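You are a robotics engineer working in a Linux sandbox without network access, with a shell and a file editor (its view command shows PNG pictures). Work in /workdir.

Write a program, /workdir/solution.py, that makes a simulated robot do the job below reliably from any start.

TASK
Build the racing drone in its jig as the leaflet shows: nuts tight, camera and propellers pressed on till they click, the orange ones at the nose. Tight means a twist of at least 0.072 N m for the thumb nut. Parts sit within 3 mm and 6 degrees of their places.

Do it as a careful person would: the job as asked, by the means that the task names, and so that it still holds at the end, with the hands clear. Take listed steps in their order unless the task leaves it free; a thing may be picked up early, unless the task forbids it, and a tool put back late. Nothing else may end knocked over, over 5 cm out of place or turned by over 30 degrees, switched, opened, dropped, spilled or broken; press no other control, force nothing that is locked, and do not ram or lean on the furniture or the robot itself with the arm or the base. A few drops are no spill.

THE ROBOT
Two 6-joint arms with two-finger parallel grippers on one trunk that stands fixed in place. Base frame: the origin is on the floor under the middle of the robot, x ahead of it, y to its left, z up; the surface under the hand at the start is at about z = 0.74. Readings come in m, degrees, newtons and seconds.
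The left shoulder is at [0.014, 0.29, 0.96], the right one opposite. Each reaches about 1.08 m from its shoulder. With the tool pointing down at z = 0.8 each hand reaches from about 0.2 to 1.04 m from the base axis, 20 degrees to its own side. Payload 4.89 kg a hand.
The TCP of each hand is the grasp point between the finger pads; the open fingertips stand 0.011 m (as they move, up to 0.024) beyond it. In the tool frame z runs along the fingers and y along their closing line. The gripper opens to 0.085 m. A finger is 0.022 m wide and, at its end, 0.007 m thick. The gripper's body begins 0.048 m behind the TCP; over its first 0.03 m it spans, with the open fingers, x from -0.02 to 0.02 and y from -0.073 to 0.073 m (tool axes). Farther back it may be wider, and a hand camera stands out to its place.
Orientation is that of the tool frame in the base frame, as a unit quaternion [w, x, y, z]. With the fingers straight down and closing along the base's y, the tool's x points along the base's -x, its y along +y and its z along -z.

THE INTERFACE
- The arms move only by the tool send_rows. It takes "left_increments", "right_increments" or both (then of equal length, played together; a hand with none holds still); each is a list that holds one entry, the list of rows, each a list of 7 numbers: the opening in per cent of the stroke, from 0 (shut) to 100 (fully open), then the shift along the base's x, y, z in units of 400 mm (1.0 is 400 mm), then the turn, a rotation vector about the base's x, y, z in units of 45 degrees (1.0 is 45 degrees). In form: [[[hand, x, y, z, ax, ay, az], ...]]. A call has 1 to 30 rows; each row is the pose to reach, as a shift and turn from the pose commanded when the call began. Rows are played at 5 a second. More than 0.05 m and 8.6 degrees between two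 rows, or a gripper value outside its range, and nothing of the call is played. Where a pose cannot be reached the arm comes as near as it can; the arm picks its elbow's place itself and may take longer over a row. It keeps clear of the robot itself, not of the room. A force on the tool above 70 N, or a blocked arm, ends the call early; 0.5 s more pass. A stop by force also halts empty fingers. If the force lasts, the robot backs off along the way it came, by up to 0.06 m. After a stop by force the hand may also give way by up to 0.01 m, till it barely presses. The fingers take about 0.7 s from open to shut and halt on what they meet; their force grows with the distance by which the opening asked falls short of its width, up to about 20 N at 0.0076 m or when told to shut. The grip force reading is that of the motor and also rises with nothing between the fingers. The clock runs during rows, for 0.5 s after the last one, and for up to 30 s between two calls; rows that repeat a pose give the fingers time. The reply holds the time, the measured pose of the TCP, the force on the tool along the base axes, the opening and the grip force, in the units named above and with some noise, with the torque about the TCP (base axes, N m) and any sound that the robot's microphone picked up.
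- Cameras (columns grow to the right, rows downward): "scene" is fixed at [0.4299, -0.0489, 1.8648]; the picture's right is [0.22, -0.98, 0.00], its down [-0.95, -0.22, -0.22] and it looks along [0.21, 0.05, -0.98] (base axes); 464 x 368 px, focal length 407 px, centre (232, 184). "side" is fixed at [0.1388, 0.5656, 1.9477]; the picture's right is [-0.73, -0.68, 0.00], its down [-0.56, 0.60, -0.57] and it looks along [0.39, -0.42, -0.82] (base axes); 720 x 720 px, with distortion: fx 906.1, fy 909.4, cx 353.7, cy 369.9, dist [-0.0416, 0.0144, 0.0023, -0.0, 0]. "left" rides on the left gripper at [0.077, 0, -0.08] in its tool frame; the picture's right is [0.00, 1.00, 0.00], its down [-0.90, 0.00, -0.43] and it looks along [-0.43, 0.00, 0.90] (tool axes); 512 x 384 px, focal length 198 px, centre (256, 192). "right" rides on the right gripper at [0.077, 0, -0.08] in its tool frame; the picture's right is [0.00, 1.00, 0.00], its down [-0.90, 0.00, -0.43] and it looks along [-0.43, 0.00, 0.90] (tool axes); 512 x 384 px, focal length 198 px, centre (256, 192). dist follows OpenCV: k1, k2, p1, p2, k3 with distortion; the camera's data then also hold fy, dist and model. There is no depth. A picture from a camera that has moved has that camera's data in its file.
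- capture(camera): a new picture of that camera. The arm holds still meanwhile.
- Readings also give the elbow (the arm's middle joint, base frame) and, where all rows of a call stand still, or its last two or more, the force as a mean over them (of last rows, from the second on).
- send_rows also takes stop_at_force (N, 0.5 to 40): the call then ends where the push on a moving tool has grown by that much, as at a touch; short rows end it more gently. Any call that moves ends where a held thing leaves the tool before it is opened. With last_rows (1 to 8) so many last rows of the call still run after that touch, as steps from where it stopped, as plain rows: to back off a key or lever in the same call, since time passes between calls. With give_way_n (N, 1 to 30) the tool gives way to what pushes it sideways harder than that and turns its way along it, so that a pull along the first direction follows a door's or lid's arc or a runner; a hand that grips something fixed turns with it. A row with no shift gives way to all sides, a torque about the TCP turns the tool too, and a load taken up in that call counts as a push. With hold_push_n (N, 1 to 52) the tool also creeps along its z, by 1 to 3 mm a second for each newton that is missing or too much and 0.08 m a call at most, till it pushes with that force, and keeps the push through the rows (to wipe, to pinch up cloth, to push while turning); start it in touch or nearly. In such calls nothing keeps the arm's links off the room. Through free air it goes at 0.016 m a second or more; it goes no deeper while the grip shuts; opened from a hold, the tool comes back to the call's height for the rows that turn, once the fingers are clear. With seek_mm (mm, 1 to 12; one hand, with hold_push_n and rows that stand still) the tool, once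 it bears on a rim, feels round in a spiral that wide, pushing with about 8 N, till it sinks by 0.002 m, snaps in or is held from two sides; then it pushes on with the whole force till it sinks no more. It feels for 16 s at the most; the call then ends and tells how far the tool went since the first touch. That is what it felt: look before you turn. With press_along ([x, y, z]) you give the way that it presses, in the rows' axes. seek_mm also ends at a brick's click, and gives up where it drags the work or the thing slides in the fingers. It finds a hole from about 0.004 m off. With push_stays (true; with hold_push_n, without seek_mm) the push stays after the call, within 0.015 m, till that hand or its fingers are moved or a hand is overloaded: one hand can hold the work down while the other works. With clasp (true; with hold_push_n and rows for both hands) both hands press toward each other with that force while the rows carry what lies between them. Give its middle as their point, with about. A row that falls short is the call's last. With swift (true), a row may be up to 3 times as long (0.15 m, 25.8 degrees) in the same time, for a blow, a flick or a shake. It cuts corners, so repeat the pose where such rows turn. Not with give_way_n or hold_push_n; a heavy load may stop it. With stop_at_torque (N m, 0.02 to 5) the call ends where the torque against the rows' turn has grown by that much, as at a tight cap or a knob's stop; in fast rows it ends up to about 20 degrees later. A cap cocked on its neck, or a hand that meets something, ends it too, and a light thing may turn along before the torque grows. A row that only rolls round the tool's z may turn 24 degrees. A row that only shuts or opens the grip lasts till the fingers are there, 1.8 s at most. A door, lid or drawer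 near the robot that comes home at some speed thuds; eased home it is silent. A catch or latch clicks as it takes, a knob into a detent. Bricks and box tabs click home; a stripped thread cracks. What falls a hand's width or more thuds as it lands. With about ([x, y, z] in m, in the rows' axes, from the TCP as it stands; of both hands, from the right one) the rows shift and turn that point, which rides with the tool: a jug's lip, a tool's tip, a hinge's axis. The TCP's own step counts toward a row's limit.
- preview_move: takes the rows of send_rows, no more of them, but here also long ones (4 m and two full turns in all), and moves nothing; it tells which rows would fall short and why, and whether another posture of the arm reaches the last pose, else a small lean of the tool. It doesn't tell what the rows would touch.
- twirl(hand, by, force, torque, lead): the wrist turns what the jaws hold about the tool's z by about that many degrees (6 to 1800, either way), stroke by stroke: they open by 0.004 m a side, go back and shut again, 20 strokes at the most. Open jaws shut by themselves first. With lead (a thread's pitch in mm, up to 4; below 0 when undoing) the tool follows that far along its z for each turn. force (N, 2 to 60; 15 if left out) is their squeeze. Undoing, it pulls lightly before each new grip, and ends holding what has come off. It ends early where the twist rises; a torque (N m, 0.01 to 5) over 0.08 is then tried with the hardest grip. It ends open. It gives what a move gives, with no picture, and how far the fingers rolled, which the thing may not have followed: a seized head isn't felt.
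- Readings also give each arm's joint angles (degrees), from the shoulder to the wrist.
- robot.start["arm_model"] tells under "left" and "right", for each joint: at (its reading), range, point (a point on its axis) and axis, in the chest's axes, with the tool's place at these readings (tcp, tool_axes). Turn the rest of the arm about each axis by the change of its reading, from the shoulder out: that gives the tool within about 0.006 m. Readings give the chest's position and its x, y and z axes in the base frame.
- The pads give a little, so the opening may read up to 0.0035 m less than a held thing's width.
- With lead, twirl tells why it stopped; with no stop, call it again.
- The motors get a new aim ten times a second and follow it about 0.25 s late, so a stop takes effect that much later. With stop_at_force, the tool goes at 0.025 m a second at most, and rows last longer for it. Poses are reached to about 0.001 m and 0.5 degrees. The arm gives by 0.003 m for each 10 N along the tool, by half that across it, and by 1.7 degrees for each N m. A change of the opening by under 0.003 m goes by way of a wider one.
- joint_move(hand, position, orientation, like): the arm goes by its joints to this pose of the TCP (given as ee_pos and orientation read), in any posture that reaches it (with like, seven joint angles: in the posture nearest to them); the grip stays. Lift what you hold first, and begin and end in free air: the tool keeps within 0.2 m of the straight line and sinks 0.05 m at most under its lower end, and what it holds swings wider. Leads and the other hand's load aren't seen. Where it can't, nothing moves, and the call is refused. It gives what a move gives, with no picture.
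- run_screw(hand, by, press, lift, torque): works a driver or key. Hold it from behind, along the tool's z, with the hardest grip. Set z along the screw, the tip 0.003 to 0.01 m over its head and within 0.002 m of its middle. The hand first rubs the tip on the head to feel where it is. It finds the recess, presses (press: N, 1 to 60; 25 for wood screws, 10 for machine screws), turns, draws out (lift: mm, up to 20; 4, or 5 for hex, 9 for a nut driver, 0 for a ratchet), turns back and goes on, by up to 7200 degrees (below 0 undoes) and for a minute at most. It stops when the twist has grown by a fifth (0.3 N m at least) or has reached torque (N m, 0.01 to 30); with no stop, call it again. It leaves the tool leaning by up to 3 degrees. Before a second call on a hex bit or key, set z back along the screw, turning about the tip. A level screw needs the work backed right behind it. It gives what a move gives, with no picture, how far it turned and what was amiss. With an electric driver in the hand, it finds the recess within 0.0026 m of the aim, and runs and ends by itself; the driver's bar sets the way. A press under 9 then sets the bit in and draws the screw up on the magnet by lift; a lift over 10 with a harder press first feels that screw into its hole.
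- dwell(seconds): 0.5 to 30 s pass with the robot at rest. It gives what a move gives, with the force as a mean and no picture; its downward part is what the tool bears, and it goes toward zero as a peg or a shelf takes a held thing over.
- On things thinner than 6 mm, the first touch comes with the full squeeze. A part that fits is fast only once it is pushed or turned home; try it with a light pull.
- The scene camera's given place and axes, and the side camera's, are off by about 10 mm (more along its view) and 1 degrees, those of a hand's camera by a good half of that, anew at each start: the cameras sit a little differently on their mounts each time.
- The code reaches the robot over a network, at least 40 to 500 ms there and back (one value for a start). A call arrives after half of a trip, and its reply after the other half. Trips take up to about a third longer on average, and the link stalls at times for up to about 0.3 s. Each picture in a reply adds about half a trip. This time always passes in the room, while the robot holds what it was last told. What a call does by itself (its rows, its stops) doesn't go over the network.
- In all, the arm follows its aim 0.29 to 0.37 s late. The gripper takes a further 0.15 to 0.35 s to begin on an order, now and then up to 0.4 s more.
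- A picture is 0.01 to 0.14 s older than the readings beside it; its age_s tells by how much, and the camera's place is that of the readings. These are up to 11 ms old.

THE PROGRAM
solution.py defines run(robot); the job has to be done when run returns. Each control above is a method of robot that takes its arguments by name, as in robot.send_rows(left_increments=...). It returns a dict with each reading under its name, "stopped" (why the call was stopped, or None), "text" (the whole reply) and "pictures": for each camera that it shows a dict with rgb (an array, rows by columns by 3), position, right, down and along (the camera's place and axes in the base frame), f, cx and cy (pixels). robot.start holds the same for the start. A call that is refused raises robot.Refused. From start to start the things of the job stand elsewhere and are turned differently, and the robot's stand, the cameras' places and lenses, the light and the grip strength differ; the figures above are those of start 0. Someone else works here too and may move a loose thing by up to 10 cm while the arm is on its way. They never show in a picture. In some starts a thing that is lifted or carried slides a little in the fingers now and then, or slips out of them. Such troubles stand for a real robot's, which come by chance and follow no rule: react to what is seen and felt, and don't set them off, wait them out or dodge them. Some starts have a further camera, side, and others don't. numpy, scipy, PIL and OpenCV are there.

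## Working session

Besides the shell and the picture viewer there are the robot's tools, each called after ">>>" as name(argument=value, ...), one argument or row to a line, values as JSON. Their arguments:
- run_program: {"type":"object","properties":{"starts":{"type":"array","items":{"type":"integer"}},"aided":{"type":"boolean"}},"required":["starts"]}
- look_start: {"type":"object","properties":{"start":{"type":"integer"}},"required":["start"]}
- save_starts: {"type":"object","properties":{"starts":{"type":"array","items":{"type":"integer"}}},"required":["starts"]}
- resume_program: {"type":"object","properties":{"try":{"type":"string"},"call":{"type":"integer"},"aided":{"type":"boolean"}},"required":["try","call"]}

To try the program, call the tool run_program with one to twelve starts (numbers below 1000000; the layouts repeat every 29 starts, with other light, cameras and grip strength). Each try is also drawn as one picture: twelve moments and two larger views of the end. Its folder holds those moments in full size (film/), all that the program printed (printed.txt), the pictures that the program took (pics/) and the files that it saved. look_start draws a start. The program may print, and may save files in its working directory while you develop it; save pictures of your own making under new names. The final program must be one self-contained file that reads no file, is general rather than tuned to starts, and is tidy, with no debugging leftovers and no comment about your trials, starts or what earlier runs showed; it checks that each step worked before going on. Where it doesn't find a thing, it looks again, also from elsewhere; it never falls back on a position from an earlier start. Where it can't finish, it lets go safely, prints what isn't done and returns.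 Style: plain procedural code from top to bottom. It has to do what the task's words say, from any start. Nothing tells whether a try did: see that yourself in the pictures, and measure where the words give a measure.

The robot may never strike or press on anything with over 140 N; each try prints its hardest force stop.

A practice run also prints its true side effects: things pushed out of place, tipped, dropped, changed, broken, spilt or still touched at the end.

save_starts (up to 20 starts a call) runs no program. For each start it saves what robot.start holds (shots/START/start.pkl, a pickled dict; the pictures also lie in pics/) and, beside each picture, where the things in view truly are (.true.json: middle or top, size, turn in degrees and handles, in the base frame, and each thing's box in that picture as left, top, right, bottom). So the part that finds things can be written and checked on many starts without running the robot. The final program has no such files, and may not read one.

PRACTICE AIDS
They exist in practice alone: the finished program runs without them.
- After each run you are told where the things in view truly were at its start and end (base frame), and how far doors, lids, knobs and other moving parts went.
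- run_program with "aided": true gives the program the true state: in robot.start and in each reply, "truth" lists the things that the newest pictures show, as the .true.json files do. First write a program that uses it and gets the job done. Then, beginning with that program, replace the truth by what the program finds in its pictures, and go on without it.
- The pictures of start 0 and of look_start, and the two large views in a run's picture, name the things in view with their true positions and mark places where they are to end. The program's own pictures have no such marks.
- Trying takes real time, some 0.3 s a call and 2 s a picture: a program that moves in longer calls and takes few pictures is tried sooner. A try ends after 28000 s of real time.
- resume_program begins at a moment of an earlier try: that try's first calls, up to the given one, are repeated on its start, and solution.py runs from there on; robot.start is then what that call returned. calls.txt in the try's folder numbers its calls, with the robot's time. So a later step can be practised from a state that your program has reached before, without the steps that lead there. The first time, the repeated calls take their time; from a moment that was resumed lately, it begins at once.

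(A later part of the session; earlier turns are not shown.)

```bash
cd /workdir; cat src/e_stock.py src/f_plan.py
```

```text
# ---------------------------------------------------------------- what lies on the bench

UPRIGHT = np.eye(4)
LOOKS = {  # how many there are, the colours to seek and their area, and the ways to lie with the yaws that differ
    "top plate": (1, [(DARK,), (DARK, GREY)], 2000, 9000, [(UPRIGHT, 180)]),
    "arm": (4, [(DARK,), (DARK, GREY)], 700, 5000, [(UPRIGHT, 360)]),
    "speed controller": (1, [(BLUE,)], 400, 2600, [(UPRIGHT, 360)]),
    "camera": (1, [(RED,)], 120, 1200, [(UPRIGHT, 360)]),
    "orange propeller": (2, [(ORANGE,)], 500, 2600, [(UPRIGHT, 180)]),
    "teal propeller": (2, [(TEAL,)], 500, 2600, [(UPRIGHT, 180)]),
    "standoff": (4, [(PURPLE,)], 35, 700, [(UPRIGHT, 1), (pose((0, 0, 5.9), (0, 90, 0)), 180)]),
    "nut": (4, [(GOLD,)], 25, 420, [(UPRIGHT, 1)]),
    "flight controller": (1, [(GREEN, WHITE, GREY, DARK, OTHER)], 700, 2600, [(UPRIGHT, 360)]),
}
SURE = 0.55
CELL, MAP_CORNER, MAP_SIZE = 4, np.array([150, -900]), np.array([1200, 1800])
CELLS = np.moveaxis(np.mgrid[:MAP_SIZE[0]:CELL, :MAP_SIZE[1]:CELL], 0, -1) + MAP_CORNER + CELL / 2


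def known_things():
    return [{"kind": "jig", "frame": W["jig"]}] + W["built"] + W["loose"]


def corners_of(part):
    return apply(part["frame"], SHAPES[part["kind"]]["corners"])


def middle_of(part):
    return (corners_of(part).min(0) + corners_of(part).max(0)) / 2


def is_upright(part):
    return part["frame"][2, 2] > 0.9


def disc(size):
    return cv2.getStructuringElement(cv2.MORPH_ELLIPSE, (size // 2 * 2 + 1,) * 2)


def broad(mask, width):
    """The cells of a map's mask that belong to patches at least so wide."""
    return cv2.morphologyEx(mask.astype(np.uint8), cv2.MORPH_OPEN, disc(width // CELL)) > 0


def silhouettes(picture, things, margin):
    mask = np.zeros(picture["colours"].shape, bool)
    for thing in things:
        mask |= covered(picture, SHAPES[thing["kind"]]["solids"], thing["frame"], margin)
    return mask


def plan_of(picture):
    """A picture's colours laid out on the table's map, with the known things marked."""
    colours = np.where(silhouettes(picture, known_things(), 2), KNOWN, picture["colours"])
    return colours_at({"colours": colours}, pixels_of(picture, np.insert(CELLS, 2, W["table"], axis=-1)))


def cell_of(place):
    return tuple(((place[:2] - MAP_CORNER).clip(0, MAP_SIZE - 1) // CELL).astype(int))


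def in_clear_view(picture, part):
    """Whether a picture looks steeply down on most of a part."""
    sight = middle_of(part) - lens_at(picture)[:3, 3]
    shown = colours_at(picture, pixels_of(picture, corners_of(part))) != UNSEEN
    return shown.mean() > 0.8 and length(sight[:2]) < -0.8 * sight[2]


def measure(pictures, part, spans=(6, 4, 3, 2)):
    """Refines the pose of a part that rests on the table or on another thing, and rates it."""
    shape, middle = SHAPES[part["kind"]], middle_of(part)
    views = [picture for picture in pictures
             if (colours_at(picture, pixels_of(picture, corners_of(part))) != UNSEEN).mean() > 0.6]
    views = sorted(views, key=lambda picture: length(lens_at(picture)[:3, 3] - middle))[:3] or pictures
    yaw = 0 if part["kind"] in ("nut", "standoff") and is_upright(part) else 10
    part["frame"] = fit(views, shape, part["frame"], (8, 8, 6 * (len(views) > 1), 0, 0, yaw), spans=spans)[0]
    height = corners_of(part)[:, 2].min() - W["table"]
    part["raw"] = height  # dev
    if height < (1.7 if part["kind"] == "standoff" else 3.5):
        part["frame"] = fit(views, shape, raised(part["frame"], -height), (8, 8, 0, 0, 0, yaw), spans=(3, 2, 2))[0]
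    part["score"] = np.mean(sorted(likeness(picture, shape, part["frame"])[0] for picture in views)[-2:])
    return part


def take_stock(pictures):
    """Brings the list of loose parts up to date with new pictures."""
    for picture in pictures:
        W["loose"] = [part for part in W["loose"] if not in_clear_view(picture, part)
                      or likeness(picture, SHAPES[part["kind"]], part["frame"], 4)[0] > 0.15]
    for picture in pictures:
        picture["backdrop"] = broad(~np.isin(plan_of(picture), (TABLE, KNOWN)), 70)
    for kind, (count, seeds, least, most, rests) in LOOKS.items():
        count -= len(of_kind(W["built"], kind))
        for seed, picture in product(seeds, pictures):
            if not count or (GREY in seed and len(of_kind(W["loose"], kind)) >= count):
                break
            sharing = [thing for thing in known_things() if np.isin(seed, SHAPES[thing["kind"]]["colours"]).any()]
            mask = np.isin(picture["colours"], seed) & ~silhouettes(picture, sharing, 3)
            for place in blobs_of(picture, mask, least, most):
                if not picture["backdrop"][cell_of(place)]:
                    matches = [match(picture, SHAPES[kind], [rest], place, most ** 0.5 / 2.5) for rest in rests]
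                    consider(pictures, kind, [frame for score, frame in matches
                                              if score > 0.25 and stands_out(picture, kind, frame)])
        ranked = sorted(of_kind(W["loose"], kind), key=lambda part: -part["score"])
        W["loose"] = without(W["loose"], *(part for part in ranked[count:] if part["score"] < SURE or not count))


def stands_out(picture, kind, frame):
    """Whether a match has a colour of its own, or the table or known things all round it."""
    solids = SHAPES[kind]["solids"]
    ring = covered(picture, solids, frame, 6) & ~covered(picture, solids, frame, 3)
    ring &= ~silhouettes(picture, known_things(), 2) & (picture["colours"] != UNSEEN)
    return solids[0]["colour"] in (RED, TEAL, PURPLE) or (picture["colours"][ring] != TABLE).sum() <= 0.25 * ring.sum()


def consider(pictures, kind, frames):
    """Lists the best of some matches of one patch, if it bears measuring and beats what is listed at that place."""
    if frames:
        part = max((measure(pictures, {"kind": kind, "frame": frame}) for frame in frames), key=lambda part: part["score"])
        rivals = [other for other in of_kind(W["loose"], kind) if length(middle_of(other) - middle_of(part)) < 14]
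        if part["score"] > max([0.27] + [other["score"] for other in rivals]):
            W["loose"] = without(W["loose"], *rivals) + [part]


def of_kind(things, kind):
    return [thing for thing in things if thing["kind"] == kind]


def without(things, *others):
    return [thing for thing in things if not any(thing is other for other in others)]


def map_bench(pictures):
    """Maps the heights of all that is no part: low clutter, the tray, the leaning leaflets and the walls."""
    plans = np.array([plan_of(picture) for picture in pictures])
    _, patches, stats, _ = cv2.connectedComponentsWithStats((plans == TABLE).any(0).astype(np.uint8))
    W["bare"] = bare = patches == 1 + stats[1:, cv2.CC_STAT_AREA].argmax()
    taken = ~bare & ((~np.isin(plans, (KNOWN, UNSEEN))).sum(0) >= (plans == KNOWN).sum(0))
    tall, depth = broad(taken & ~broad((plans == RED).any(0), 50), 90), np.zeros(bare.shape)
    for row in range(np.argmax(bare.sum(1) > 100) + 10, len(depth)):
        depth[row] = (depth[row - 1] + CELL) * (tall[max(row - 10, 0):row + 10].any(0) & taken[row])
    heights = np.maximum(12 * broad(taken, 8), 35 * (broad(taken, 70) & (depth == 0)))
    heights = np.maximum(heights, cv2.dilate(np.minimum(1.8 * depth, 300), disc(3)))
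    W["bench"] = np.kron(heights, np.ones((CELL, CELL))).astype(np.float32)
    for hand in HANDS:
        W["wall"][hand] = np.percentile((bare * CELLS[..., 1] * SIDE[hand]).max(1)[bare.any(1)], 85)


# ---------------------------------------------------------------- room to work

FIXED, OPENING, TRAVEL_HEIGHT = -1, 9.0, 88.0
MARGINS = ((1.5, np.inf), (3, 22), (6, 8), (11, 2))  # a sideways margin, and the cost of not having it
AROUND = np.array([(np.cos(angle), np.sin(angle)) for angle in np.arange(8) * np.pi / 4])


def draw_relief():
    """Maps the height of all that stands on the table, and which loose part is on top."""
    heights, owners = np.zeros(MAP_SIZE, np.float32), np.full(MAP_SIZE, FIXED, np.int16)
    things = known_things()
    solids = [(apply(thing["frame"], solid["corners"]), max(number - len(things) + len(W["loose"]), FIXED))
              for number, thing in enumerate(things) for solid in SHAPES[thing["kind"]]["solids"]]
    for corners, owner in sorted(solids, key=lambda solid: solid[0][:, 2].max()):
        outline = cv2.convexHull(np.rint(corners[:, 1::-1] - MAP_CORNER[::-1]).astype(np.int32))
        cv2.fillConvexPoly(heights, outline, corners[:, 2].max() - W["table"])
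        cv2.fillConvexPoly(owners, outline, owner)
    owners[W["bench"] > heights] = FIXED
    W.update(heights=np.maximum(heights, W["bench"]), owners=owners, drawn=list(W["loose"]), costs={})


def struck_by(points, margin, part):
    """The owners of all that reaches up to some points, within a sideways margin, but for one part."""
    cells = np.rint(points[:, :2] - MAP_CORNER).astype(int).clip(12, MAP_SIZE - 13)
    (first, left), (last, right) = cells.min(0) - 12, cells.max(0) + 13
    low = points[:, 2] - W["table"] - 0.3 < W["heights"][first:last, left:right].max()
    rows, columns = np.moveaxis(cells[low, None] + np.rint(margin * AROUND).astype(int), -1, 0)
    struck = W["heights"][rows, columns] > points[low, 2:] - W["table"] - 0.3
    return {owner for owner in np.unique(W["owners"][rows, columns][struck])
            if owner == FIXED or W["drawn"][owner] is not part}


@lru_cache(None)
def hand_points(width):
    """Points on the hand, both shut on a width and opened from it."""
    return np.vstack([skin_of(hand_shape(width + OPENING)), skin_of(shape_of(*hand_shape(width)["solids"][4::4]))])


def overhead(tool, points):
    """The pose above another one, in which points that ride on the tool are at travelling height."""
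    return raised(tool, max(0, W["table"] + TRAVEL_HEIGHT - apply(tool, points)[:, 2].min()))


def cost_of_pose(hand, tool, width, part):
    """What it costs to have the hand at a pose, and the loose parts that are in the way there."""
    key = hand, width, id(part), np.rint(tool * 20 + 0.01).astype(int).tobytes()
    if key not in W["costs"]:
        fits = reachable(hand, tool) and reachable(hand, raised(tool, TRAVEL_HEIGHT))
        W["costs"][key] = cost_of_room(apply(tool, hand_points(width)), part) if fits else (np.inf, [])
    return W["costs"][key]


def cost_of_room(points, part):
    for margin, cost in MARGINS:
        owners = struck_by(points, margin, part)
        if owners and cost == np.inf and FIXED not in owners:
            return 150 * len(owners), [W["drawn"][owner] for owner in owners]
        if owners:
            return cost, []
    return 0, []


def crowding(part, frame, margin, height):
    """The loose parts that would touch a part at a pose, higher up than a height."""
    points = apply(raised(frame, height), SKINS[part["kind"]])
    return [W["drawn"][owner] for owner in struck_by(points, 1, part) | struck_by(points, margin, part)
            if owner != FIXED]


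def travel(hand, goal, gap=None):
    """Takes a hand up, across and down to a pose, round the leaflets, with the other hand out of its way."""
    for other in HANDS:
        if other != hand:
            park(other)
    draw_relief()
    load, points = W["load"][hand], hand_points(round(max(W["gap"][hand] - OPENING, 1)))[::3]
    if load:
        points = np.vstack([points, apply(inverse(load["hold"]), SKINS[load["kind"]][::3])])
    ends = [overhead(tool, points) for tool in (W["aim"][hand], goal)]
    for back in (0, 60, 120, 200):
        way = [ends[0], *(pose((-back, 0, 0)) @ end for end in ends if back), ends[1]]
        path = [tool for first, second in zip(way, way[1:]) for tool in line(hand, first, second, 20)]
        if not any(struck_by(apply(raised(tool, -4), points), 3 if back else 8, None)
                   or not reachable(hand, tool) for tool in path[1:-2]):
            break
    else:
        way = ends
    stops = [tool for tool, before in zip(way + [goal], [W["aim"][hand]] + way) if max(apart(tool, before)) > 0.5]
    if stops or gap is not None:
        glide(hand, *stops, gap=gap)
    return apart(W["tool"][hand], goal)[0] < 10


def view(target, distance, hands=HANDS):
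    """A picture of a place, from the handiest pose in reach. Gives None where there is no such pose."""
    draw_relief()
    options = []
    for hand, yaw, pitch in product(hands, range(-150, 180, 30), (0, 15, 30, 45)):
        tool = view_of(target, yaw, distance, pitch)
        if reachable(hand, tool):
            options.append((cost_of_going(hand, tool) + pitch, hand, tool))
    for _, hand, tool in sorted(options, key=lambda option: option[0]):
        if not struck_by(apply(raised(tool, -10), hand_points(76)), 11, None):
            return look(hand) if travel(hand, tool, 85) else None
    return None


# ---------------------------------------------------------------- choosing a grip

ALL_ROUND, FINE_PITCHES = range(0, 360, 15), (0, 8, 16, -8, -16)
GRIPS = {  # the place along the part, the width there, the height of the tips and the hand's yaws
    "arm": [(83, 16, 1.2, (0, 180))],
    "speed controller": [(0, 42, 1.0, (0, 180))],
    "flight controller": [(0, 38, 1.0, (0, 90, 180, 270))],
    "camera": [(0, 18, 10, (0, 180))],
    "standoff": [(0, 12, 20, ALL_ROUND)],
    "top plate": [(0, 36, 4.2, (0, 180)), (0, 40, 4.2, (90, 270))],
    "nut": [(0, 15, 2.5, ALL_ROUND)],
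    "orange propeller": [(0, 14, 9.5, range(0, 360, 30))],
    "teal propeller": [(0, 14, 9.5, range(0, 360, 30))],
}
ROUGH_GRIPS = {"arm": [(125, 26, 11, ALL_ROUND)], "camera": [(-4.4, 27, 10, (90, 270))]}  # only to shift a part
LYING_GRIPS = {"standoff": [(7, 12, 1.2, (0, 180))]}


@lru_cache(None)
def hold_at(along, width, height, yaw, pitch):
    """The tool's pose in a part's frame. Pitched fingers have their lower corner near the place of the grip."""
    slope = np.radians(pitch)
    ahead = 11 * np.cos(slope) * np.clip(pitch / 25, -0.7, 0.7)
    return (flat(along, 0, 0, yaw) @ pose((ahead, 0, height + 11 * abs(np.sin(slope))), (0, -pitch, 0)) @ DOWN
            @ pose((0, 0, -reach_of_tips(width))))


def holds_on(part, pitches, rough):
    """The ways to hold a part as it lies: a cost, the width and the tool's pose in the part's frame."""
    grips, level = GRIPS[part["kind"]] + ROUGH_GRIPS.get(part["kind"], []) * rough, np.eye(4)
    if not is_upright(part):
        grips, (x, y, _), axis = LYING_GRIPS[part["kind"]] * rough, middle_of(part), part["frame"][:3, 2]
        heading = np.degrees(np.arctan2(axis[1], axis[0]))
        level = inverse(part["frame"]) @ flat(x, y, corners_of(part)[:, 2].min(), heading)
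    return [(abs(pitch) * (1.2 if pitch > 0 else 1.4), width, level @ hold_at(along, width, height, yaw, pitch))
            for along, width, height, yaws in grips for yaw in yaws for pitch in pitches]


def cost_of_turning(hand, first, second):
    return abs(unwound_yaw(hand, first) - unwound_yaw(hand, second)) / 25


def cost_of_going(hand, tool):
    wrong_side = max(0, (W["jig"][1, 3] - tool[1, 3]) * SIDE[hand])
    return cost_of_turning(hand, W["aim"][hand], tool) + (apart(W["aim"][hand], tool)[0] + 5 * wrong_side) / 150


def cost_of_failures(part, hold):
    """A part that could not be gripped is tried last, and in another way."""
    return sum(10 + 25 * (apart(hold, failed)[1] < 50) for failed in part.get("failures", []))


def best_move(parts, goals, pitches, rough=False):
    """The cheapest way to take one of some parts to one of some poses, or None."""
    starts = [(cost + cost_of_going(hand, part["frame"] @ hold) + cost_of_failures(part, hold), part, hand, width, hold)
              for part in parts for cost, width, hold in holds_on(part, pitches, rough) for hand in HANDS
              if reachable(hand, part["frame"] @ hold)]
    best = {"cost": np.inf}
    for cost, part, hand, width, hold in sorted(starts, key=lambda start: start[0]):
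        if cost >= best["cost"]:
            break
        taking, first = cost_of_pose(hand, part["frame"] @ hold, width, part)
        for goal in goals if cost + taking < best["cost"] else []:
            leaving, second = cost_of_pose(hand, goal @ hold, width, part)
            total = cost + taking + leaving
            if total < best["cost"]:
                total += cost_of_turning(hand, part["frame"] @ hold, goal @ hold)
            if total < best["cost"]:
                best = {"cost": total, "part": part, "hand": hand, "width": width, "hold": hold, "goal": goal,
                        "in the way": first + second}
    return best if "part" in best else None


def free_spots(part):
    """Poses on the bare table with room all round for a part, those near the jig first."""
    empty = W["bare"] & (W["heights"].reshape(-1, CELL, W["bare"].shape[1], CELL).max((1, 3)) == 0)
    room = CELL * cv2.distanceTransform(empty.astype(np.uint8), cv2.DIST_L2, 5)
    corners = SHAPES[part["kind"]]["corners"]
    middle = (corners.min(0) + corners.max(0)) / 2 * (1, 1, 0)
    places = CELLS[room > length((corners - middle)[:, :2]).max() + 30]
    handy = (3 * W["jig"][:2, 3] + middle_of(part)[:2]) / 4 - (120, 0)
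    spots = []
    while len(places) and len(spots) < 6:
        spots.append(places[length(places - handy).argmin()])
        places = places[length(places - spots[-1]) > 70]
    return [[flat(x, y, W["table"], yaw) @ pose(-middle) for yaw in range(0, 360, 30)] for x, y in spots]


def move_aside(part, seats=None):
    """A move that stands a part on a free spot, if possible one from which it can go to a seat."""
    pitches = (0, 12, 24, 36, 48, 60, -12, -24, -36, -48, -60) if is_upright(part) else (35, -55, 45, -45)
    for goals, _ in product(free_spots(part), range(1 if is_upright(part) else 2)):
        if not is_upright(part):
            part["frame"] = part["frame"] @ pose((0, 0, 29.8), (180, 0, 0))
        move = best_move([part], goals, pitches, rough=True)
        while move and seats and not best_move([{"kind": part["kind"], "frame": move["goal"]}], seats, FINE_PITCHES):
            goals = without(goals, move["goal"])
            move = best_move([part], goals, pitches, rough=True)
        if move:
            return move
    return None
```

```bash
cd /workdir; head -60 runs/013_start11/out.txt | cut -c1-220; echo; echo ======; head -60 runs/013_start15/out.txt | cut -c1-220
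```

```text
jig [666.79  20.09 740.    -0.09] stock [('top plate', 0.92), ('arm', 0.8), ('arm', 0.79), ('arm', 0.75), ('arm', 0.7), ('speed controller', 0.78), ('camera', 0.81), ('orange propeller', 0.87), ('orange propeller', 0.72)
CHECKPOINT 48 built 0 cpu 15
MOVE standoff right aside 5 [719.61 -49.11 747.65  -5.  ] tool [-35.  -0.  -0.] -> [524.   2. 740.   0.] [-30.  -0.  -0.]
  examine standoff [0.93 0.93 0.93 0.93] [719.74 -49.79 747.65  -5.  ] 0.92 moved [ 0.13 -0.68  0.  ] raw 7.8
  examine standoff [0.93 0.14 0.41 0.75 0.78 0.49 0.18] [719.65 -49.83 747.72  -5.  ] 0.92 moved [-0.09 -0.04  0.07] raw 7.9
  #55 t=103.2 r=2 shut: err [ 0.25  0.23 -0.02] F [1.  0.4 0.4] T [0.02, -0.01, -0.01] gap 11.3
  load [-0.02  0.01  0.02] [-0.04  0.09 -0.  ] 1.0 gap 0.0
  #60 t=110.9 r=3 put down -0.4: err [0. 0. 0.] F [-0.3  0.8 -0.7] T [0.02, 0.0, 0.0] gap 11.3 stopped in row 11 (right hand): FORCE
MOVE arm left final 4 [428.19 306.91 740.   -23.1 ] tool [-23.1  -0.   -0. ] -> [666.79  20.09 764.7  -45.09] [-45.09  -0.    -0.  ]
  examine arm [ 0.91 -0.58  0.56 -0.61] [428.43 306.65 740.   -23.18] 0.88 moved [ 0.2  -0.35  0.  ] raw 0.0
  examine arm [0.8  0.64 0.72 0.79 0.8  0.44 0.34] [428.47 306.84 740.   -23.17] 0.84 moved [0.05 0.2  0.  ] raw 0.7
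  #69 t=126.1 r=1 grip failed: err [0. 0. 0.] F [0.1 0.1 0.6] T [-0.02, -0.03, 0.0] gap 25.3 stopped in row 6 (left hand): FORCE
MOVE arm left final 8 [ 811.19  448.35  740.   -171.44] tool [ 8.56  0.   -0.  ] -> [666.79  20.09 764.7  -45.09] [134.91   0.     0.  ]
  examine arm [ 0.75 -0.59  0.48 -0.61] [ 810.73  448.42  740.   -171.37] 0.76 moved [-0.45 -0.02  0.  ] raw 0.0
  examine arm [0.76 0.38 0.53 0.58 0.77 0.59 0.47] [ 810.88  448.19  740.   -171.45] 0.77 moved [ 0.13 -0.13  0.  ] raw 0.3
  #78 t=140.7 r=2 shut: err [ 0.5   0.15 -0.55] F [ 0.1 -0.2  0.6] T [0.01, 0.02, -0.01] gap 16.1
  load [ 0.12  0.02 -0.43] [-0.11  0.31 -0.11] 0.54 gap 0.0
  #84 t=150.8 r=2 settled: err [ 0.08 -0.57  0.2 ] F [ 0.1  0.7 -0.8] T [0.05, 0.02, 0.02] gap 16.1
  #86 t=157.5 r=2 touch 0.2 side [ 0.78 -1.47]: err [0. 0. 0.] F [-0.4  0.4 -0.7] T [-0.01, 0.03, -0.01] gap 16.1 stopped in row 5 (left hand): FORCE
  seated [ 1.08 -0.72  0.    0.1 ] 0.6 0.5
CHECKPOINT 90 built 1 cpu 20
MOVE arm left final 6 [778.52 197.47 740.    98.31] tool [98.31  0.    0.  ] -> [666.79  20.09 764.7   44.91] [44.91  0.   -0.  ]
  examine arm [ 0.88 -0.59  0.46 -0.63] [778.81 197.72 740.    98.47] 0.85 moved [0.11 0.21 0.  ] raw 0.0
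  examine arm [0.84 0.52 0.69 0.85 0.75 0.61 0.33] [778.71 197.65 740.    98.48] 0.86 moved [-0.12 -0.06  0.  ] raw 0.3
  #98 t=174.2 r=2 shut: err [-0.17 -0.55  0.45] F [ 0.2 -0.3 -0.3] T [0.0, 0.0, -0.01] gap 16.0
  load [-1.08  0.12  1.37] [ 0.03 -1.19 -0.03] 0.61 gap 0.0
  #105 t=183.8 r=2 settled: err [ 0.09  0.08 -0.4 ] F [0.  0.3 0.4] T [0.0, 0.03, 0.04] gap 16.0
  #107 t=190.8 r=2 touch 0.1 side [0.49 1.18]: err [0. 0. 0.] F [0.5 0.6 1. ] T [-0.02, 0.03, 0.01] gap 16.0 stopped in row 5 (left hand): FORCE
  seated [1.28 0.28 0.   0.21] 0.45 0.45
CHECKPOINT 111 built 2 cpu 21
MOVE arm left final 12 [606.84 207.84 740.    92.84] tool [-87.16  -0.    -0.  ] -> [ 666.79   20.09  764.7  -135.09] [44.91  0.   -0.  ]
  examine arm [ 0.83 -0.38  0.44 -0.42] [606.22 207.93 740.    92.61] 0.8 moved [-0.14  0.12  0.  ] raw 0.0
  examine arm [0.69 0.43 0.5  0.64 0.65 0.54 0.38] [606.67 207.87 740.    92.79] 0.75 moved [ 0.07 -0.08  0.  ] raw 0.4
  #121 t=212.7 r=2 shut: err [-0.13  0.63 -0.05] F [ 0.2 -0.4  0.4] T [-0.03, 0.03, -0.01] gap 16.2
  load [-0.11  0.   -0.43] [-0.03  0.47  0.17] 0.51 gap 0.0
  #131 t=228.2 r=2 settled: err [ 0.64  0.16 -0.2 ] F [-0.8 -0.5 -0.1] T [-0.02, -0.01, -0.01] gap 16.2
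  #132 t=233.2 r=6 touch 6.2 side [0.74 1.06]: err [0. 0. 0.] F [ 0.4 -0.5 -0.2] T [0.0, 0.03, 0.02] gap 16.2 stopped in row 22 (left hand): FORCE
  #133 t=245.8 r=27 seek 0.5 side [1.14 1.16]: err [0. 0. 0.] F [-0.9  0.8  1.2] T [0.07, -0.08, 0.02] gap 16.2 the left tool went since the first touch: [0.0004, 0.0006, -0.0058] stopped in row 3 (left hand): it sank an
  seated [-1.68  0.33  0.    0.11] 0.43 0.5
CHECKPOINT 137 built 3 cpu 22
MOVE arm left final 25 [428.47 306.84 740.   -23.17] tool [156.83   0.     0.  ] -> [666.79  20.09 764.7  134.91] [-45.09  -0.    -0.  ]
  examine arm [ 0.81 -0.59  0.41 -0.6 ] [427.62 306.8  740.   -23.04] 0.78 moved [-0.78  0.1   0.  ] raw 0.0
  examine arm [0.66 0.55 0.62 0.62 0.54 0.36 0.25] [427.74 306.71 740.   -22.89] 0.72 moved [0.2  0.08 0.  ] raw 0.5
  #144 t=262.4 r=2 shut: err [ 0.59 -0.62  0.05] F [-0.5  0.3  0.7] T [-0.02, -0.03, -0.01] gap 16.0
  load [-0.32 -0.15  0.73] [ 0.03 -0.4   0.37] 0.55 gap 0.0
  #154 t=279.9 r=1 settled: err [-0.24  0.87 -0.5 ] F [ 0.6 -0.2 -0.5] T [-0.04, -0.04, 0.01] gap 16.0
  #156 t=286.9 r=2 touch 0.5 side [1.16 0.37]: err [0. 0. 0.] F [-0.1  0.6  0.4] T [0.03, 0.03, 0.0] gap 16.0 stopped in row 5 (left hand): FORCE
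  seated [-1.13 -0.48  0.   -0.27] 0.49 0.52
CHECKPOINT 160 built 4 cpu 23
MOVE speed controller left final 14 [670.44 233.35 740.    32.86] tool [32.86  0.   -0.  ] -> [666.79  20.09 770.3   -0.09] [-0.09 -0.   -0.  ]
  examine speed controller [0.74 0.43 0.4  0.44] [669.99 234.26 740.    32.06] 0.7 moved [-0.3   0.91  0.  ] raw 0.0
  examine speed controller [0.89 0.55 0.68 0.81 0.9  0.77 0.61] [670.9  234.01 740.    32.92] 0.84 moved [ 0.75 -0.24  0.  ] raw 0.9
  #170 t=307.7 r=2 shut: err [0.   0.39 0.33] F [ 0.1 -0.5 -1.2] T [0.01, -0.01, 0.0] gap 42.1
  load [0.41 0.06 0.42] [-0.01  0.54 -0.01] 0.75 gap 0.0
  #178 t=318.6 r=1 settled: err [-0.4   0.31 -0.1 ] F [ 0.1 -0.5 -0.2] T [0.04, -0.02, 0.0] gap 42.1
  #179 t=322.9 r=6 touch 0.7 side [ 1.1  -0.19]: err [0. 0. 0.] F [ 0.  -0.1  0.6] T [0.04, -0.02, 0.0] gap 42.1 stopped in row 18 (left hand): FORCE
  seated [ 0.92 -0.01  0.    0.88] 0.63 0.46
CHECKPOINT 183 built 5 cpu 25
MOVE flight controller left final 11 [851.69 345.9  740.     9.97] tool [ 9.97  0.   -0.  ] -> [666.79  20.09 779.5   -0.09] [-0.09 -0.   -0.  ]
  examine flight controller [0.66 0.41 0.43 0.46] [851.41 346.03 740.     9.84] 0.64 moved [-0.28  0.13  0.  ] raw 0.0

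======
jig [666.85  20.03 740.     0.02] stock [('top plate', 0.79), ('arm', 0.69), ('arm', 0.67), ('arm', 0.67), ('arm', 0.35), ('speed controller', 0.71), ('camera', 0.55), ('orange propeller', 0.81), ('orange propeller', 0.9
CHECKPOINT 48 built 0 cpu 15
MOVE standoff right aside 3 [738.05 -63.45 747.36   0.  ] tool [ 0.  0. -0.] -> [524.  -2. 740.   0.] [ 0.  0. -0.]
  examine standoff [0.84 0.84 0.84 0.84] [738.79 -63.53 747.36   0.  ] 0.84 moved [ 0.74 -0.07  0.  ] raw 7.6
  examine standoff [0.84 0.14 0.42 0.74 0.78 0.62 0.27] [738.72 -63.65 747.37   0.  ] 0.85 moved [-0.07 -0.12  0.01] raw 7.6
  #56 t=110.7 r=2 shut: err [-0.02  0.75  0.23] F [0.5 0.1 0.6] T [0.01, -0.01, 0.01] gap 12.0
  load [-0.01  0.01  0.05] [0.03 0.02 0.  ] 1.0 gap 0.0
  #61 t=119.1 r=3 put down -0.5: err [0. 0. 0.] F [ 0.2  0.8 -0.3] T [0.02, -0.04, -0.01] gap 12.0 stopped in row 12 (right hand): FORCE
MOVE arm left final 4 [372.25 421.44 740.   -37.49] tool [-37.49  -0.    -0.  ] -> [666.85  20.03 764.7  -44.98] [-44.98  -0.    -0.  ]
  examine arm [ 0.74 -0.62  0.38 -0.58] [373.01 421.92 740.   -37.47] 0.73 moved [0.78 0.5  0.  ] raw 0.0
  examine arm [0.85 0.49 0.74 0.8  0.88 0.83 0.64] [373.07 421.66 740.   -37.51] 0.78 moved [ 0.03 -0.31  0.  ] raw 0.9
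  #74 t=142.6 r=3 shut: err [-0.4   0.39 -0.05] F [-0.2  0.4  0.2] T [-0.04, 0.01, 0.0] gap 15.8
  load [-0.59  0.01  1.07] [ 0.   -0.94  0.06] 0.59 gap 0.0
  #80 t=152.5 r=2 settled: err [-0.56 -0.35 -0.2 ] F [-0.6  0.9 -0.7] T [-0.02, 0.03, 0.02] gap 15.8
  #82 t=159.8 r=3 touch 0.2 side [ 0.34 -0.35]: err [0. 0. 0.] F [0.7 0.3 0.5] T [0.02, 0.02, 0.02] gap 15.8 stopped in row 6 (left hand): FORCE
  seated [ 1.28 -0.36  0.    0.25] 0.33 0.44
CHECKPOINT 86 built 1 cpu 17
MOVE arm left final 6 [766.55 168.54 740.    84.13] tool [-95.87  -0.     0.  ] -> [666.85  20.03 764.7   45.02] [-134.98   -0.      0.  ]
  examine arm [ 0.81 -0.58  0.42 -0.62] [767.3  168.   740.    84.44] 0.76 moved [ 0.38 -0.48  0.  ] raw 0.0
  examine arm [0.66 0.5  0.65 0.65 0.63 0.54 0.27] [767.04 167.96 740.    84.52] 0.74 moved [-0.36 -0.03  0.  ] raw 0.5
  #95 t=179.9 r=3 shut: err [-0.17  0.52  0.25] F [ 0.6  0.2 -0.8] T [0.02, -0.03, 0.0] gap 16.2
  load [-0.21 -0.02  0.33] [-0.05 -0.09  0.  ] 0.54 gap 0.0
  #100 t=186.7 r=2 settled: err [ 0.52  0.11 -0.1 ] F [ 0.3  0.6 -0.1] T [-0.05, 0.01, -0.03] gap 16.2
  #101 t=190.6 r=5 touch 24.2 side [-1.08  0.01]: err [0. 0. 0.] F [ 1.2 -0.7 -1.4] T [0.0, -0.02, 0.0] gap 16.2 stopped in row 16 (left hand): FORCE
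  #102 t=211.3 r=35 seek -0.6 side [ 0.42 -1.99]: err [0. 0. 0.] F [1.7 2.1 3.6] T [-0.06, 0.02, 0.06] gap 16.2 the left tool went since the first touch: [0.0017, -0.0024, -0.0007]
  seated [-1.66 -1.25  0.   -0.36] 0.33 0.5
CHECKPOINT 106 built 2 cpu 19
MOVE arm left final 6 [802.57 122.22 740.   -72.84] tool [-72.84  -0.    -0.  ] -> [ 666.85   20.03  764.7  -134.98] [-134.98   -0.      0.  ]
  examine arm [ 0.81 -0.45  0.47 -0.45] [802.57 121.39 740.   -72.71] 0.81 moved [ 0.15 -0.78  0.  ] raw 0.0
  examine arm [0.87 0.56 0.8  0.81 0.88 0.51 0.39] [802.63 121.36 740.   -72.75] 0.83 moved [ 0.01 -0.04  0.  ] raw 0.0
  #116 t=233.2 r=2 shut: err [ 0.06  0.51 -0.05] F [ 0.  -0.6 -0.7] T [-0.05, 0.01, 0.02] gap 16.0
  load [-0.53 -0.07  0.56] [ 0.01 -0.18  0.04] 0.52 gap 0.0
  #124 t=245.8 r=1 settled: err [-0.01 -0.45  0.5 ] F [-0.2 -0.2 -0.5] T [0.01, -0.01, -0.01] gap 16.0
  #126 t=253.1 r=3 touch 0.4 side [ 0.29 -0.05]: err [0. 0. 0.] F [ 0.4 -0.1  0.3] T [-0.02, -0.03, -0.02] gap 16.0 stopped in row 6 (left hand): FORCE
  seated [ 3.16 -0.22  0.   -0.29] 0.25 0.47
CHECKPOINT 130 built 3 cpu 20
MOVE arm left final 13 [502.54 267.1  740.   -48.48] tool [-48.48  -0.    -0.  ] -> [666.85  20.03 764.7  135.02] [135.02   0.     0.  ]
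  examine arm [ 0.7  -0.65  0.46 -0.62] [502.3  267.22 740.   -48.17] 0.77 moved [0.05 0.38 0.  ] raw 0.0
  examine arm [0.86 0.53 0.57 0.86 0.78 0.74 0.43] [502.45 267.04 740.   -48.35] 0.82 moved [-0.01 -0.32  0.  ] raw 0.5
  #137 t=270.7 r=2 shut: err [ 0.58  0.68 -0.15] F [ 0.4 -0.6  0.5] T [0.05, 0.0, 0.01] gap 15.7
  load [-0.79  0.04  1.29] [-0.   -0.95 -0.07] 0.57 gap 0.0
  #144 t=283.9 r=2 settled: err [ 0.17 -0.32 -0.2 ] F [ 0.   0.9 -1.2] T [-0.03, -0.05, 0.0] gap 15.7
  #146 t=290.6 r=2 touch 0.4 side [-0.13 -0.12]: err [0. 0. 0.] F [-0.5  0.3  0.9] T [0.0, 0.0, 0.0] gap 15.7 stopped in row 4 (left hand): FORCE
  seated [ 0.14  0.64  0.   -0.21] 0.25 0.44
  NOT SEATED
  hunt arm [606.3  80.2] True
MOVE arm left final 13 [297.02 529.27 740.     8.86] tool [ 8.86  0.   -0.  ] -> [666.85  20.03 764.7  135.02] [135.02   0.     0.  ]
  hunt arm [372.64 543.71] True
  hunt arm [332. 642.] True
MOVE arm left aside 6 [875.45 592.37 740.   112.44] tool [-7.56 -0.   -0.  ] -> [506.57  79.19 740.   120.  ] [-0. -0. -0.]
  hunt arm [844.85 662.76] True
  hunt arm [1052.  642.] False
  hunt arm [872. 422.] True
  hunt arm [692. 422.] True
  hunt arm [1052.  422.] True
  hunt arm [512. 642.] True
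MOVE arm left final 10 [1003.35  409.89  740.   -140.69] tool [39.31  0.   -0.  ] -> [666.85  20.03 764.7  135.02] [-44.98  -0.    -0.  ]
  hunt arm [944.44 361.27] True
  hunt arm [872. 422.] True
  hunt arm [1052.  422.] True
```

```bash
cd /workdir; for s in 5 6 7 8 12 13 16 3; do echo "=== $s"; grep -E "NOT|LOST|failed|seek|hunt|NO MOVE|aside|no room" runs/013_start$s/out.txt | cut -c1-200; done
```

```text
=== 5
  #127 t=268.9 r=36 seek -0.4 side [2.02 0.62]: err [0. 0. 0.] F [-4.4 -2.6  5.3] T [-0.03, 0.09, -0.15] gap 15.8 the left tool went since the first touch: [0.0026, 0.0008, -0.0007]
  #316 t=624.8 r=37 seek 0.5 side [1.3 2.2]: err [0. 0. 0.] F [-2.  -1.6  1.7] T [0.02, -0.04, -0.06] gap 13.9 the right tool went since the first touch: [0.0006, 0.0018, 0.0] stopped in row 3 (right 
  #346 t=743.1 r=23 seek -0.1 side [ 0.89 -0.29]: err [0. 0. 0.] F [0.  0.9 0.6] T [0.06, 0.0, 0.0] gap 14.2 the right tool went since the first touch: [0.0007, -0.001, -0.0001] stopped in row 3 (righ
  #376 t=857.5 r=32 seek 0.1 side [-0.47 -1.21]: err [0. 0. 0.] F [-1.4 -0.3  0.5] T [0.02, 0.04, -0.02] gap 14.9 the right tool went since the first touch: [-0.0002, -0.0012, -0.0001] stopped in row 
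  #408 t=978.9 r=20 seek 0.1 side [0.71 0.86]: err [0. 0. 0.] F [-0.3 -0.4  0. ] T [0.03, 0.04, 0.02] gap 13.9 the right tool went since the first touch: [0.0007, 0.0004, -0.0001] stopped in row 3 (ri
  hunt teal propeller [ 649.3  -278.14] True
=== 6
MOVE standoff right aside 3 [518.39 -52.24 747.81   0.  ] tool [ 0.  0. -0.] -> [472.   2. 740.   0.] [ 0.  0. -0.]
  #164 t=291.8 r=4 NOT ON: err [-0.71  0.09 -0.2 ] F [-0.7 -0.6  0. ] T [0.0, 0.01, 0.01] gap 41.9
  #189 t=333.9 r=10 seek 0.8 side [0.21 0.79]: err [0. 0. 0.] F [ 0.7 -0.5  0.6] T [0.02, -0.02, -0.02] gap 41.9 the left tool went since the first touch: [0.0, 0.0, -0.024] stopped in row 3 (left han
  #277 t=482.8 r=33 seek 0.4 side [-0.63 -1.64]: err [0. 0. 0.] F [-0.5  0.6  0.3] T [-0.02, -0.02, 0.0] gap 11.2 the right tool went since the first touch: [-0.0002, -0.0011, -0.0004] stopped in row 
MOVE standoff right aside 34 [ 698.16 -482.22  739.8     0.  ] tool [-60.   -20.78 -12.  ] -> [ 516. -126.  740.    0.] [-60.   -20.78 -12.  ]
  #374 t=643.7 r=42 seek -0.3 side [-2.24  0.7 ]: err [0. 0. 0.] F [ 0.5 -1.1  0.4] T [0.06, 0.01, -0.02] gap 13.7 the right tool went since the first touch: [-0.0012, 0.0007, -0.0004] stopped in row 
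  #406 t=751.9 r=23 seek -0.3 side [-0.3  -1.97]: err [0. 0. 0.] F [ 0.3 -0.4 -0.4] T [0.06, 0.02, -0.09] gap 14.4 the right tool went since the first touch: [-0.0008, -0.0009, -0.0003] stopped in row
MOVE nut right aside 18 [ 667.22 -441.34  739.3     0.  ] tool [-105.    -11.59    3.11] -> [ 488. -122.  740.    0.] [-105.    -11.59    3.11]
  #450 t=882.5 r=28 seek 0.0 side [ 0.93 -0.21]: err [0. 0. 0.] F [-0.7 -0.1  0.7] T [0.04, 0.04, 0.02] gap 13.7 the right tool went since the first touch: [0.0009, -0.0004, -0.0002] stopped in row 3 
MOVE nut right aside 19 [ 784.69 -424.14  739.3     0.  ] tool [-45.    -8.49  -8.49] -> [ 492. -126.  740.   30.] [-15.    -3.11 -11.59]
  #524 t=1109.7 r=4 NOT ON: err [ 1.31  1.04 -0.5 ] F [ 0.1  0.6 -0.5] T [0.01, -0.02, 0.01] gap 14.4
  #567 t=1173.8 r=3 NOT ON: err [ 0.47 -0.29  0.6 ] F [-0.5 -0.2 -0.4] T [0.01, -0.04, 0.03] gap 14.6
  hunt teal propeller [412. -82.] True
  hunt teal propeller [411.9  -80.94] True
  #594 t=1212.1 r=3 NOT ON: err [-0.28 -0.79  1.  ] F [0.  0.2 0.8] T [0.03, 0.01, 0.01] gap 14.9
  #612 t=1239.6 r=3 NOT ON: err [-0.56  1.35 -0.8 ] F [0.5 0.2 0.3] T [-0.01, 0.01, -0.01] gap 14.6
  #630 t=1266.8 r=3 NOT ON: err [ 2.32 -0.24  0.1 ] F [-0.3 -0.6  1.2] T [-0.01, -0.01, 0.03] gap 14.8
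  #633 t=1272.1 r=3 LOST: err [0. 0. 0.] F [ 0.1 -0.2 -0.1] T [-0.04, -0.01, -0.02] gap 0.2 stopped in row 13 (right hand): the held thing left the tool; the commanded pose is now the measured one
  hunt teal propeller [411.6 -82.6] True
  hunt teal propeller [332. -18.] True
  #674 t=1338.4 r=5 NOT ON: err [-0.33 -1.3  -0.6 ] F [ 0.4  0.  -0.2] T [-0.03, -0.02, 0.0] gap 15.1
=== 7
  #139 t=247.9 r=39 seek 2.2 side [-0.93 -0.27]: err [0. 0. 0.] F [1.4 1.9 5.7] T [-0.04, -0.18, 0.06] gap 42.1 the left tool went since the first touch: [-0.0008, -0.0003, -0.001]
  #139 t=247.9 r=39 NOT ON: err [0. 0. 0.] F [1.4 1.9 5.7] T [-0.04, -0.18, 0.06] gap 42.1 the left tool went since the first touch: [-0.0008, -0.0003, -0.001]
  #321 t=544.1 r=33 seek -0.1 side [1.63 1.84]: err [0. 0. 0.] F [-1.4 -1.5  0.6] T [0.03, -0.04, 0.05] gap 13.7 the right tool went since the first touch: [0.0013, 0.0015, -0.0003] stopped in row 3 (
MOVE nut right aside 37 [ 745.57 -453.33  739.3     0.  ] tool [-45.   -16.97 -16.97] -> [ 624. -126.  740.    0.] [-45.   -16.97 -16.97]
MOVE nut right aside 17 [ 848.64 -397.81  739.3     0.  ] tool [-90. -12.   0.] -> [ 624. -126.  740.    0.] [-90. -12.   0.]
=== 8
MOVE standoff right aside 3 [ 688.11 -166.89  747.38    0.  ] tool [ 0.  0. -0.] -> [ 472. -118.  740.    0.] [ 0.  0. -0.]
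  #370 t=665.4 r=26 seek 0.0 side [0.98 0.58]: err [0. 0. 0.] F [0.3 0.1 0.5] T [0.01, 0.03, 0.01] gap 14.9 the right tool went since the first touch: [0.0008, -0.0003, -0.005] stopped in row 3 (right
=== 12
  #297 t=576.0 r=34 seek 0.7 side [-0.25 -1.81]: err [0. 0. 0.] F [-0.4  2.1  0.1] T [0.01, 0.03, -0.06] gap 39.9 the right tool went since the first touch: [-0.0011, -0.0022, 0.0002] stopped in row 3
  #319 t=621.9 r=54 seek 0.3 side [0.99 0.46]: err [0. 0. 0.] F [-1.  -0.9  1.4] T [0.05, -0.11, 0.02] gap 14.0 the right tool went since the first touch: [-0.0001, -0.0008, -0.0048] stopped in row 3 
  #352 t=740.4 r=24 seek 0.4 side [-0.51 -1.01]: err [0. 0. 0.] F [ 0.8 -0.7 -0.2] T [-0.01, 0.04, -0.04] gap 14.3 the right tool went since the first touch: [-0.0006, -0.0009, -0.0001] stopped in row
  #384 t=865.2 r=24 seek -0.1 side [ 0.86 -0.06]: err [0. 0. 0.] F [-0.8 -1.2  1.5] T [-0.07, 0.03, 0.01] gap 13.6 the right tool went since the first touch: [0.001, -0.0005, -0.0001] stopped in row 3
MOVE nut right aside 18 [ 812.27 -500.94  739.3     5.  ] tool [-85.   -11.95  -1.05] -> [ 552. -182.  740.    0.] [-90. -12.   0.]
  #484 t=1162.4 r=3 NOT ON: err [ 0.78 -0.67  1.2 ] F [-0.3 -1.6  0.1] T [0.01, 0.01, 0.0] gap 14.8
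=== 13
  #123 t=238.3 r=1 NOT ON: err [-0.58 -0.92  1.  ] F [-0.2  1.  -1.2] T [0.03, 0.0, -0.01] gap 16.0
  #144 t=272.9 r=3 NOT ON: err [-0.05  1.35  0.7 ] F [ 0.1 -0.4 -0.4] T [-0.03, -0.06, -0.05] gap 16.0
  #164 t=306.3 r=3 NOT ON: err [-0.37 -1.73 -0.7 ] F [ 0.1 -0.9 -0.5] T [0.0, -0.04, -0.03] gap 16.4
  #185 t=341.5 r=3 NOT ON: err [-0.87 -0.42 -0.3 ] F [ 0.8  0.9 -1.6] T [0.01, -0.01, 0.0] gap 16.1
  #225 t=421.4 r=25 seek 0.7 side [-1.   -0.92]: err [0. 0. 0.] F [ 0.7 -0.6  0.7] T [0.02, -0.02, -0.08] gap 42.2 the left tool went since the first touch: [-0.0012, -0.0013, 0.0001] stopped in row 3
  #264 t=495.1 r=7 seek 0.3 side [-0.21  0.03]: err [0. 0. 0.] F [-0.5 -1.2  1.9] T [0.0, -0.05, -0.01] gap 18.9 the left tool went since the first touch: [0.0, -0.0002, -0.0008] heard: snap stopped i
  #331 t=618.9 r=33 seek -1.1 side [ 0.3  -0.93]: err [0. 0. 0.] F [-1.3 -0.8  1.3] T [0.02, 0.0, -0.01] gap 11.8 the right tool went since the first touch: [0.0004, -0.0008, -0.042] stopped in row 3 
  #428 t=860.6 r=72 seek -0.7 side [-0.3  -1.05]: err [0. 0. 0.] F [ 1.4 -0.3  0.8] T [0.01, 0.05, -0.01] gap 14.7 the right tool went since the first touch: [-0.001, -0.0003, -0.0005] stopped in row 
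  #461 t=978.3 r=28 seek 0.2 side [-0.52 -0.67]: err [0. 0. 0.] F [0.5 2.  0.9] T [0.01, 0.02, -0.08] gap 14.0 the right tool went since the first touch: [-0.0006, -0.0009, -0.0038] stopped in row 3 (
MOVE nut right aside 20 [ 841.37 -453.43  739.3     0.  ] tool [-15.    -3.11 -11.59] -> [ 660. -178.  740.    0.] [-15.    -3.11 -11.59]
  #507 t=1131.7 r=19 seek -0.0 side [ 0.57 -1.33]: err [0. 0. 0.] F [0.  0.2 1.8] T [0.0, -0.01, 0.06] gap 15.0 the right tool went since the first touch: [0.0, -0.0015, -0.0001] stopped in row 3 (rig
  #585 t=1322.6 r=10 seek 0.4 side [-0.58 -0.07]: err [0. 0. 0.] F [ 1.3 -0.2  1. ] T [0.01, -0.02, 0.03] gap 15.0 the right tool went since the first touch: [0.0003, 0.0, -0.0007] heard: snap stopped
=== 16
  #137 t=257.2 r=20 seek -0.1 side [-1.56 -1.11]: err [0. 0. 0.] F [0.5 0.1 0.6] T [-0.05, -0.03, 0.07] gap 15.9 the left tool went since the first touch: [-0.0026, 0.0, -0.0004] stopped in row 3 (lef
  #158 t=306.3 r=38 seek 0.4 side [2.33 0.85]: err [0. 0. 0.] F [ 0.2 -0.6  0.9] T [-0.02, 0.03, 0.0] gap 42.1 the left tool went since the first touch: [0.0019, 0.0011, -0.0001] stopped in row 3 (lef
  #272 t=506.9 r=46 seek 0.4 side [0.95 1.23]: err [0. 0. 0.] F [-0.6 -0.3  0.2] T [-0.02, 0.01, 0.03] gap 12.3 the right tool went since the first touch: [0.0017, 0.002, 0.0] stopped in row 3 (right 
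  #369 t=729.2 r=23 seek 0.0 side [-0.07 -1.45]: err [0. 0. 0.] F [-0.6  0.  -0.1] T [-0.01, 0.02, -0.04] gap 14.2 the right tool went since the first touch: [-0.0015, -0.0003, -0.0049] stopped in row
  #402 t=840.8 r=22 seek -0.1 side [-0.96 -0.74]: err [0. 0. 0.] F [ 0.5 -0.5 -0.2] T [0.0, 0.03, 0.04] gap 14.8 the right tool went since the first touch: [-0.0008, -0.001, 0.0] stopped in row 3 (rig
MOVE nut right aside 20 [ 782.66 -422.6   739.3    -5.  ] tool [55.   -9.83  6.88] -> [ 576. -130.  740.    0.] [ 60.   -10.39   6.  ]
  #449 t=991.5 r=39 seek -0.1 side [0.69 1.42]: err [0. 0. 0.] F [-0.1  0.7  1.1] T [0.02, 0.08, 0.02] gap 13.9 the right tool went since the first touch: [0.0007, 0.0019, -0.0003] stopped in row 3 (r
  #484 t=1101.6 r=10 seek 0.5 side [0.26 0.05]: err [0. 0. 0.] F [0.5 0.6 1.9] T [0.0, 0.01, -0.02] gap 14.6 the right tool went since the first touch: [0.0004, 0.0005, -0.0007] heard: snap stopped in
  #502 t=1126.2 r=1 LOST: err [0. 0. 0.] F [-0.5  0.8 -0.7] T [-0.02, -0.01, 0.01] gap 0.1 stopped in row 7 (right hand): the held thing left the tool; the commanded pose is now the measured one
  hunt teal propeller [ 761.2 -139.6] True
=== 3
  #118 t=199.4 r=12 seek 0.8 side [0.95 1.53]: err [0. 0. 0.] F [-2.2 -0.7  0.6] T [-0.05, 0.04, 0.0] gap 16.2 the left tool went since the first touch: [0.0014, 0.0013, -0.0032] stopped in row 3 (lef
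  #138 t=235.5 r=11 seek 0.2 side [-0.38 -1.09]: err [0. 0. 0.] F [ 0.2 -0.6  0.1] T [0.05, 0.04, 0.01] gap 15.8 the left tool went since the first touch: [0.0001, -0.0003, -0.0476] stopped in row 3 (
MOVE standoff right aside 50 [651.05 -88.22 745.82 -84.53] tool [95.47 34.84  3.34] -> [524. -10. 740. -90.] [ 90. -55.   0.]
  #319 t=510.2 r=46 seek 0.1 side [ 0.42 -0.46]: err [0. 0. 0.] F [-0.5 -0.2  0.9] T [-0.01, -0.03, -0.02] gap 11.4 the right tool went since the first touch: [-0.0017, 0.0013, -0.0421] stopped in row
  #363 t=576.0 r=36 seek 0.4 side [1.23 2.84]: err [0. 0. 0.] F [-1.3 -1.9  1. ] T [0.0, -0.03, 0.03] gap 13.8 the right tool went since the first touch: [0.0013, 0.0037, 0.0] stopped in row 3 (right 
  #399 t=697.8 r=30 seek -1.1 side [ 1.16 -0.63]: err [0. 0. 0.] F [-0.4  0.6  2.1] T [0.02, 0.03, 0.01] gap 13.9 the right tool went since the first touch: [0.0014, -0.0014, -0.005] stopped in row 3 
  #432 t=802.5 r=34 seek -0.1 side [-0.36  0.3 ]: err [0. 0. 0.] F [1.1 1.2 0.9] T [0.0, -0.04, 0.0] gap 14.3 the right tool went since the first touch: [-0.002, 0.001, -0.0048] stopped in row 3 (righ
MOVE nut right aside 32 [ 746.84 -449.28  739.3    -5.  ] tool [-95.   -23.91   2.09] -> [ 588. -130.  740.    0.] [-90. -24.   0.]
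  #481 t=929.9 r=16 seek 0.2 side [-0.48 -0.87]: err [0. 0. 0.] F [-0.8 -0.7  0. ] T [0.02, 0.05, 0.05] gap 14.8 the right tool went since the first touch: [-0.0012, -0.0009, -0.0001] stopped in row 3
  #515 t=1033.3 r=12 seek 0.3 side [0.11 0.33]: err [0. 0. 0.] F [-0.5 -0.2  0. ] T [0.05, -0.03, 0.0] gap 14.7 the right tool went since the first touch: [-0.0014, -0.0002, -0.0084] heard: snap stopp
  #568 t=1109.0 r=8 seek 0.4 side [ 0.53 -0.3 ]: err [0. 0. 0.] F [ 0.  -0.1  0.9] T [0.08, 0.01, -0.01] gap 15.0 the right tool went since the first touch: [-0.0004, 0.0004, -0.0007] heard: snap stop
  #593 t=1140.8 r=9 seek 0.1 side [-0.36  0.45]: err [0. 0. 0.] F [-0.2 -0.5 -0.3] T [0.0, 0.03, 0.01] gap 14.8 the right tool went since the first touch: [-0.0001, 0.0001, -0.0007] heard: snap stoppe
```

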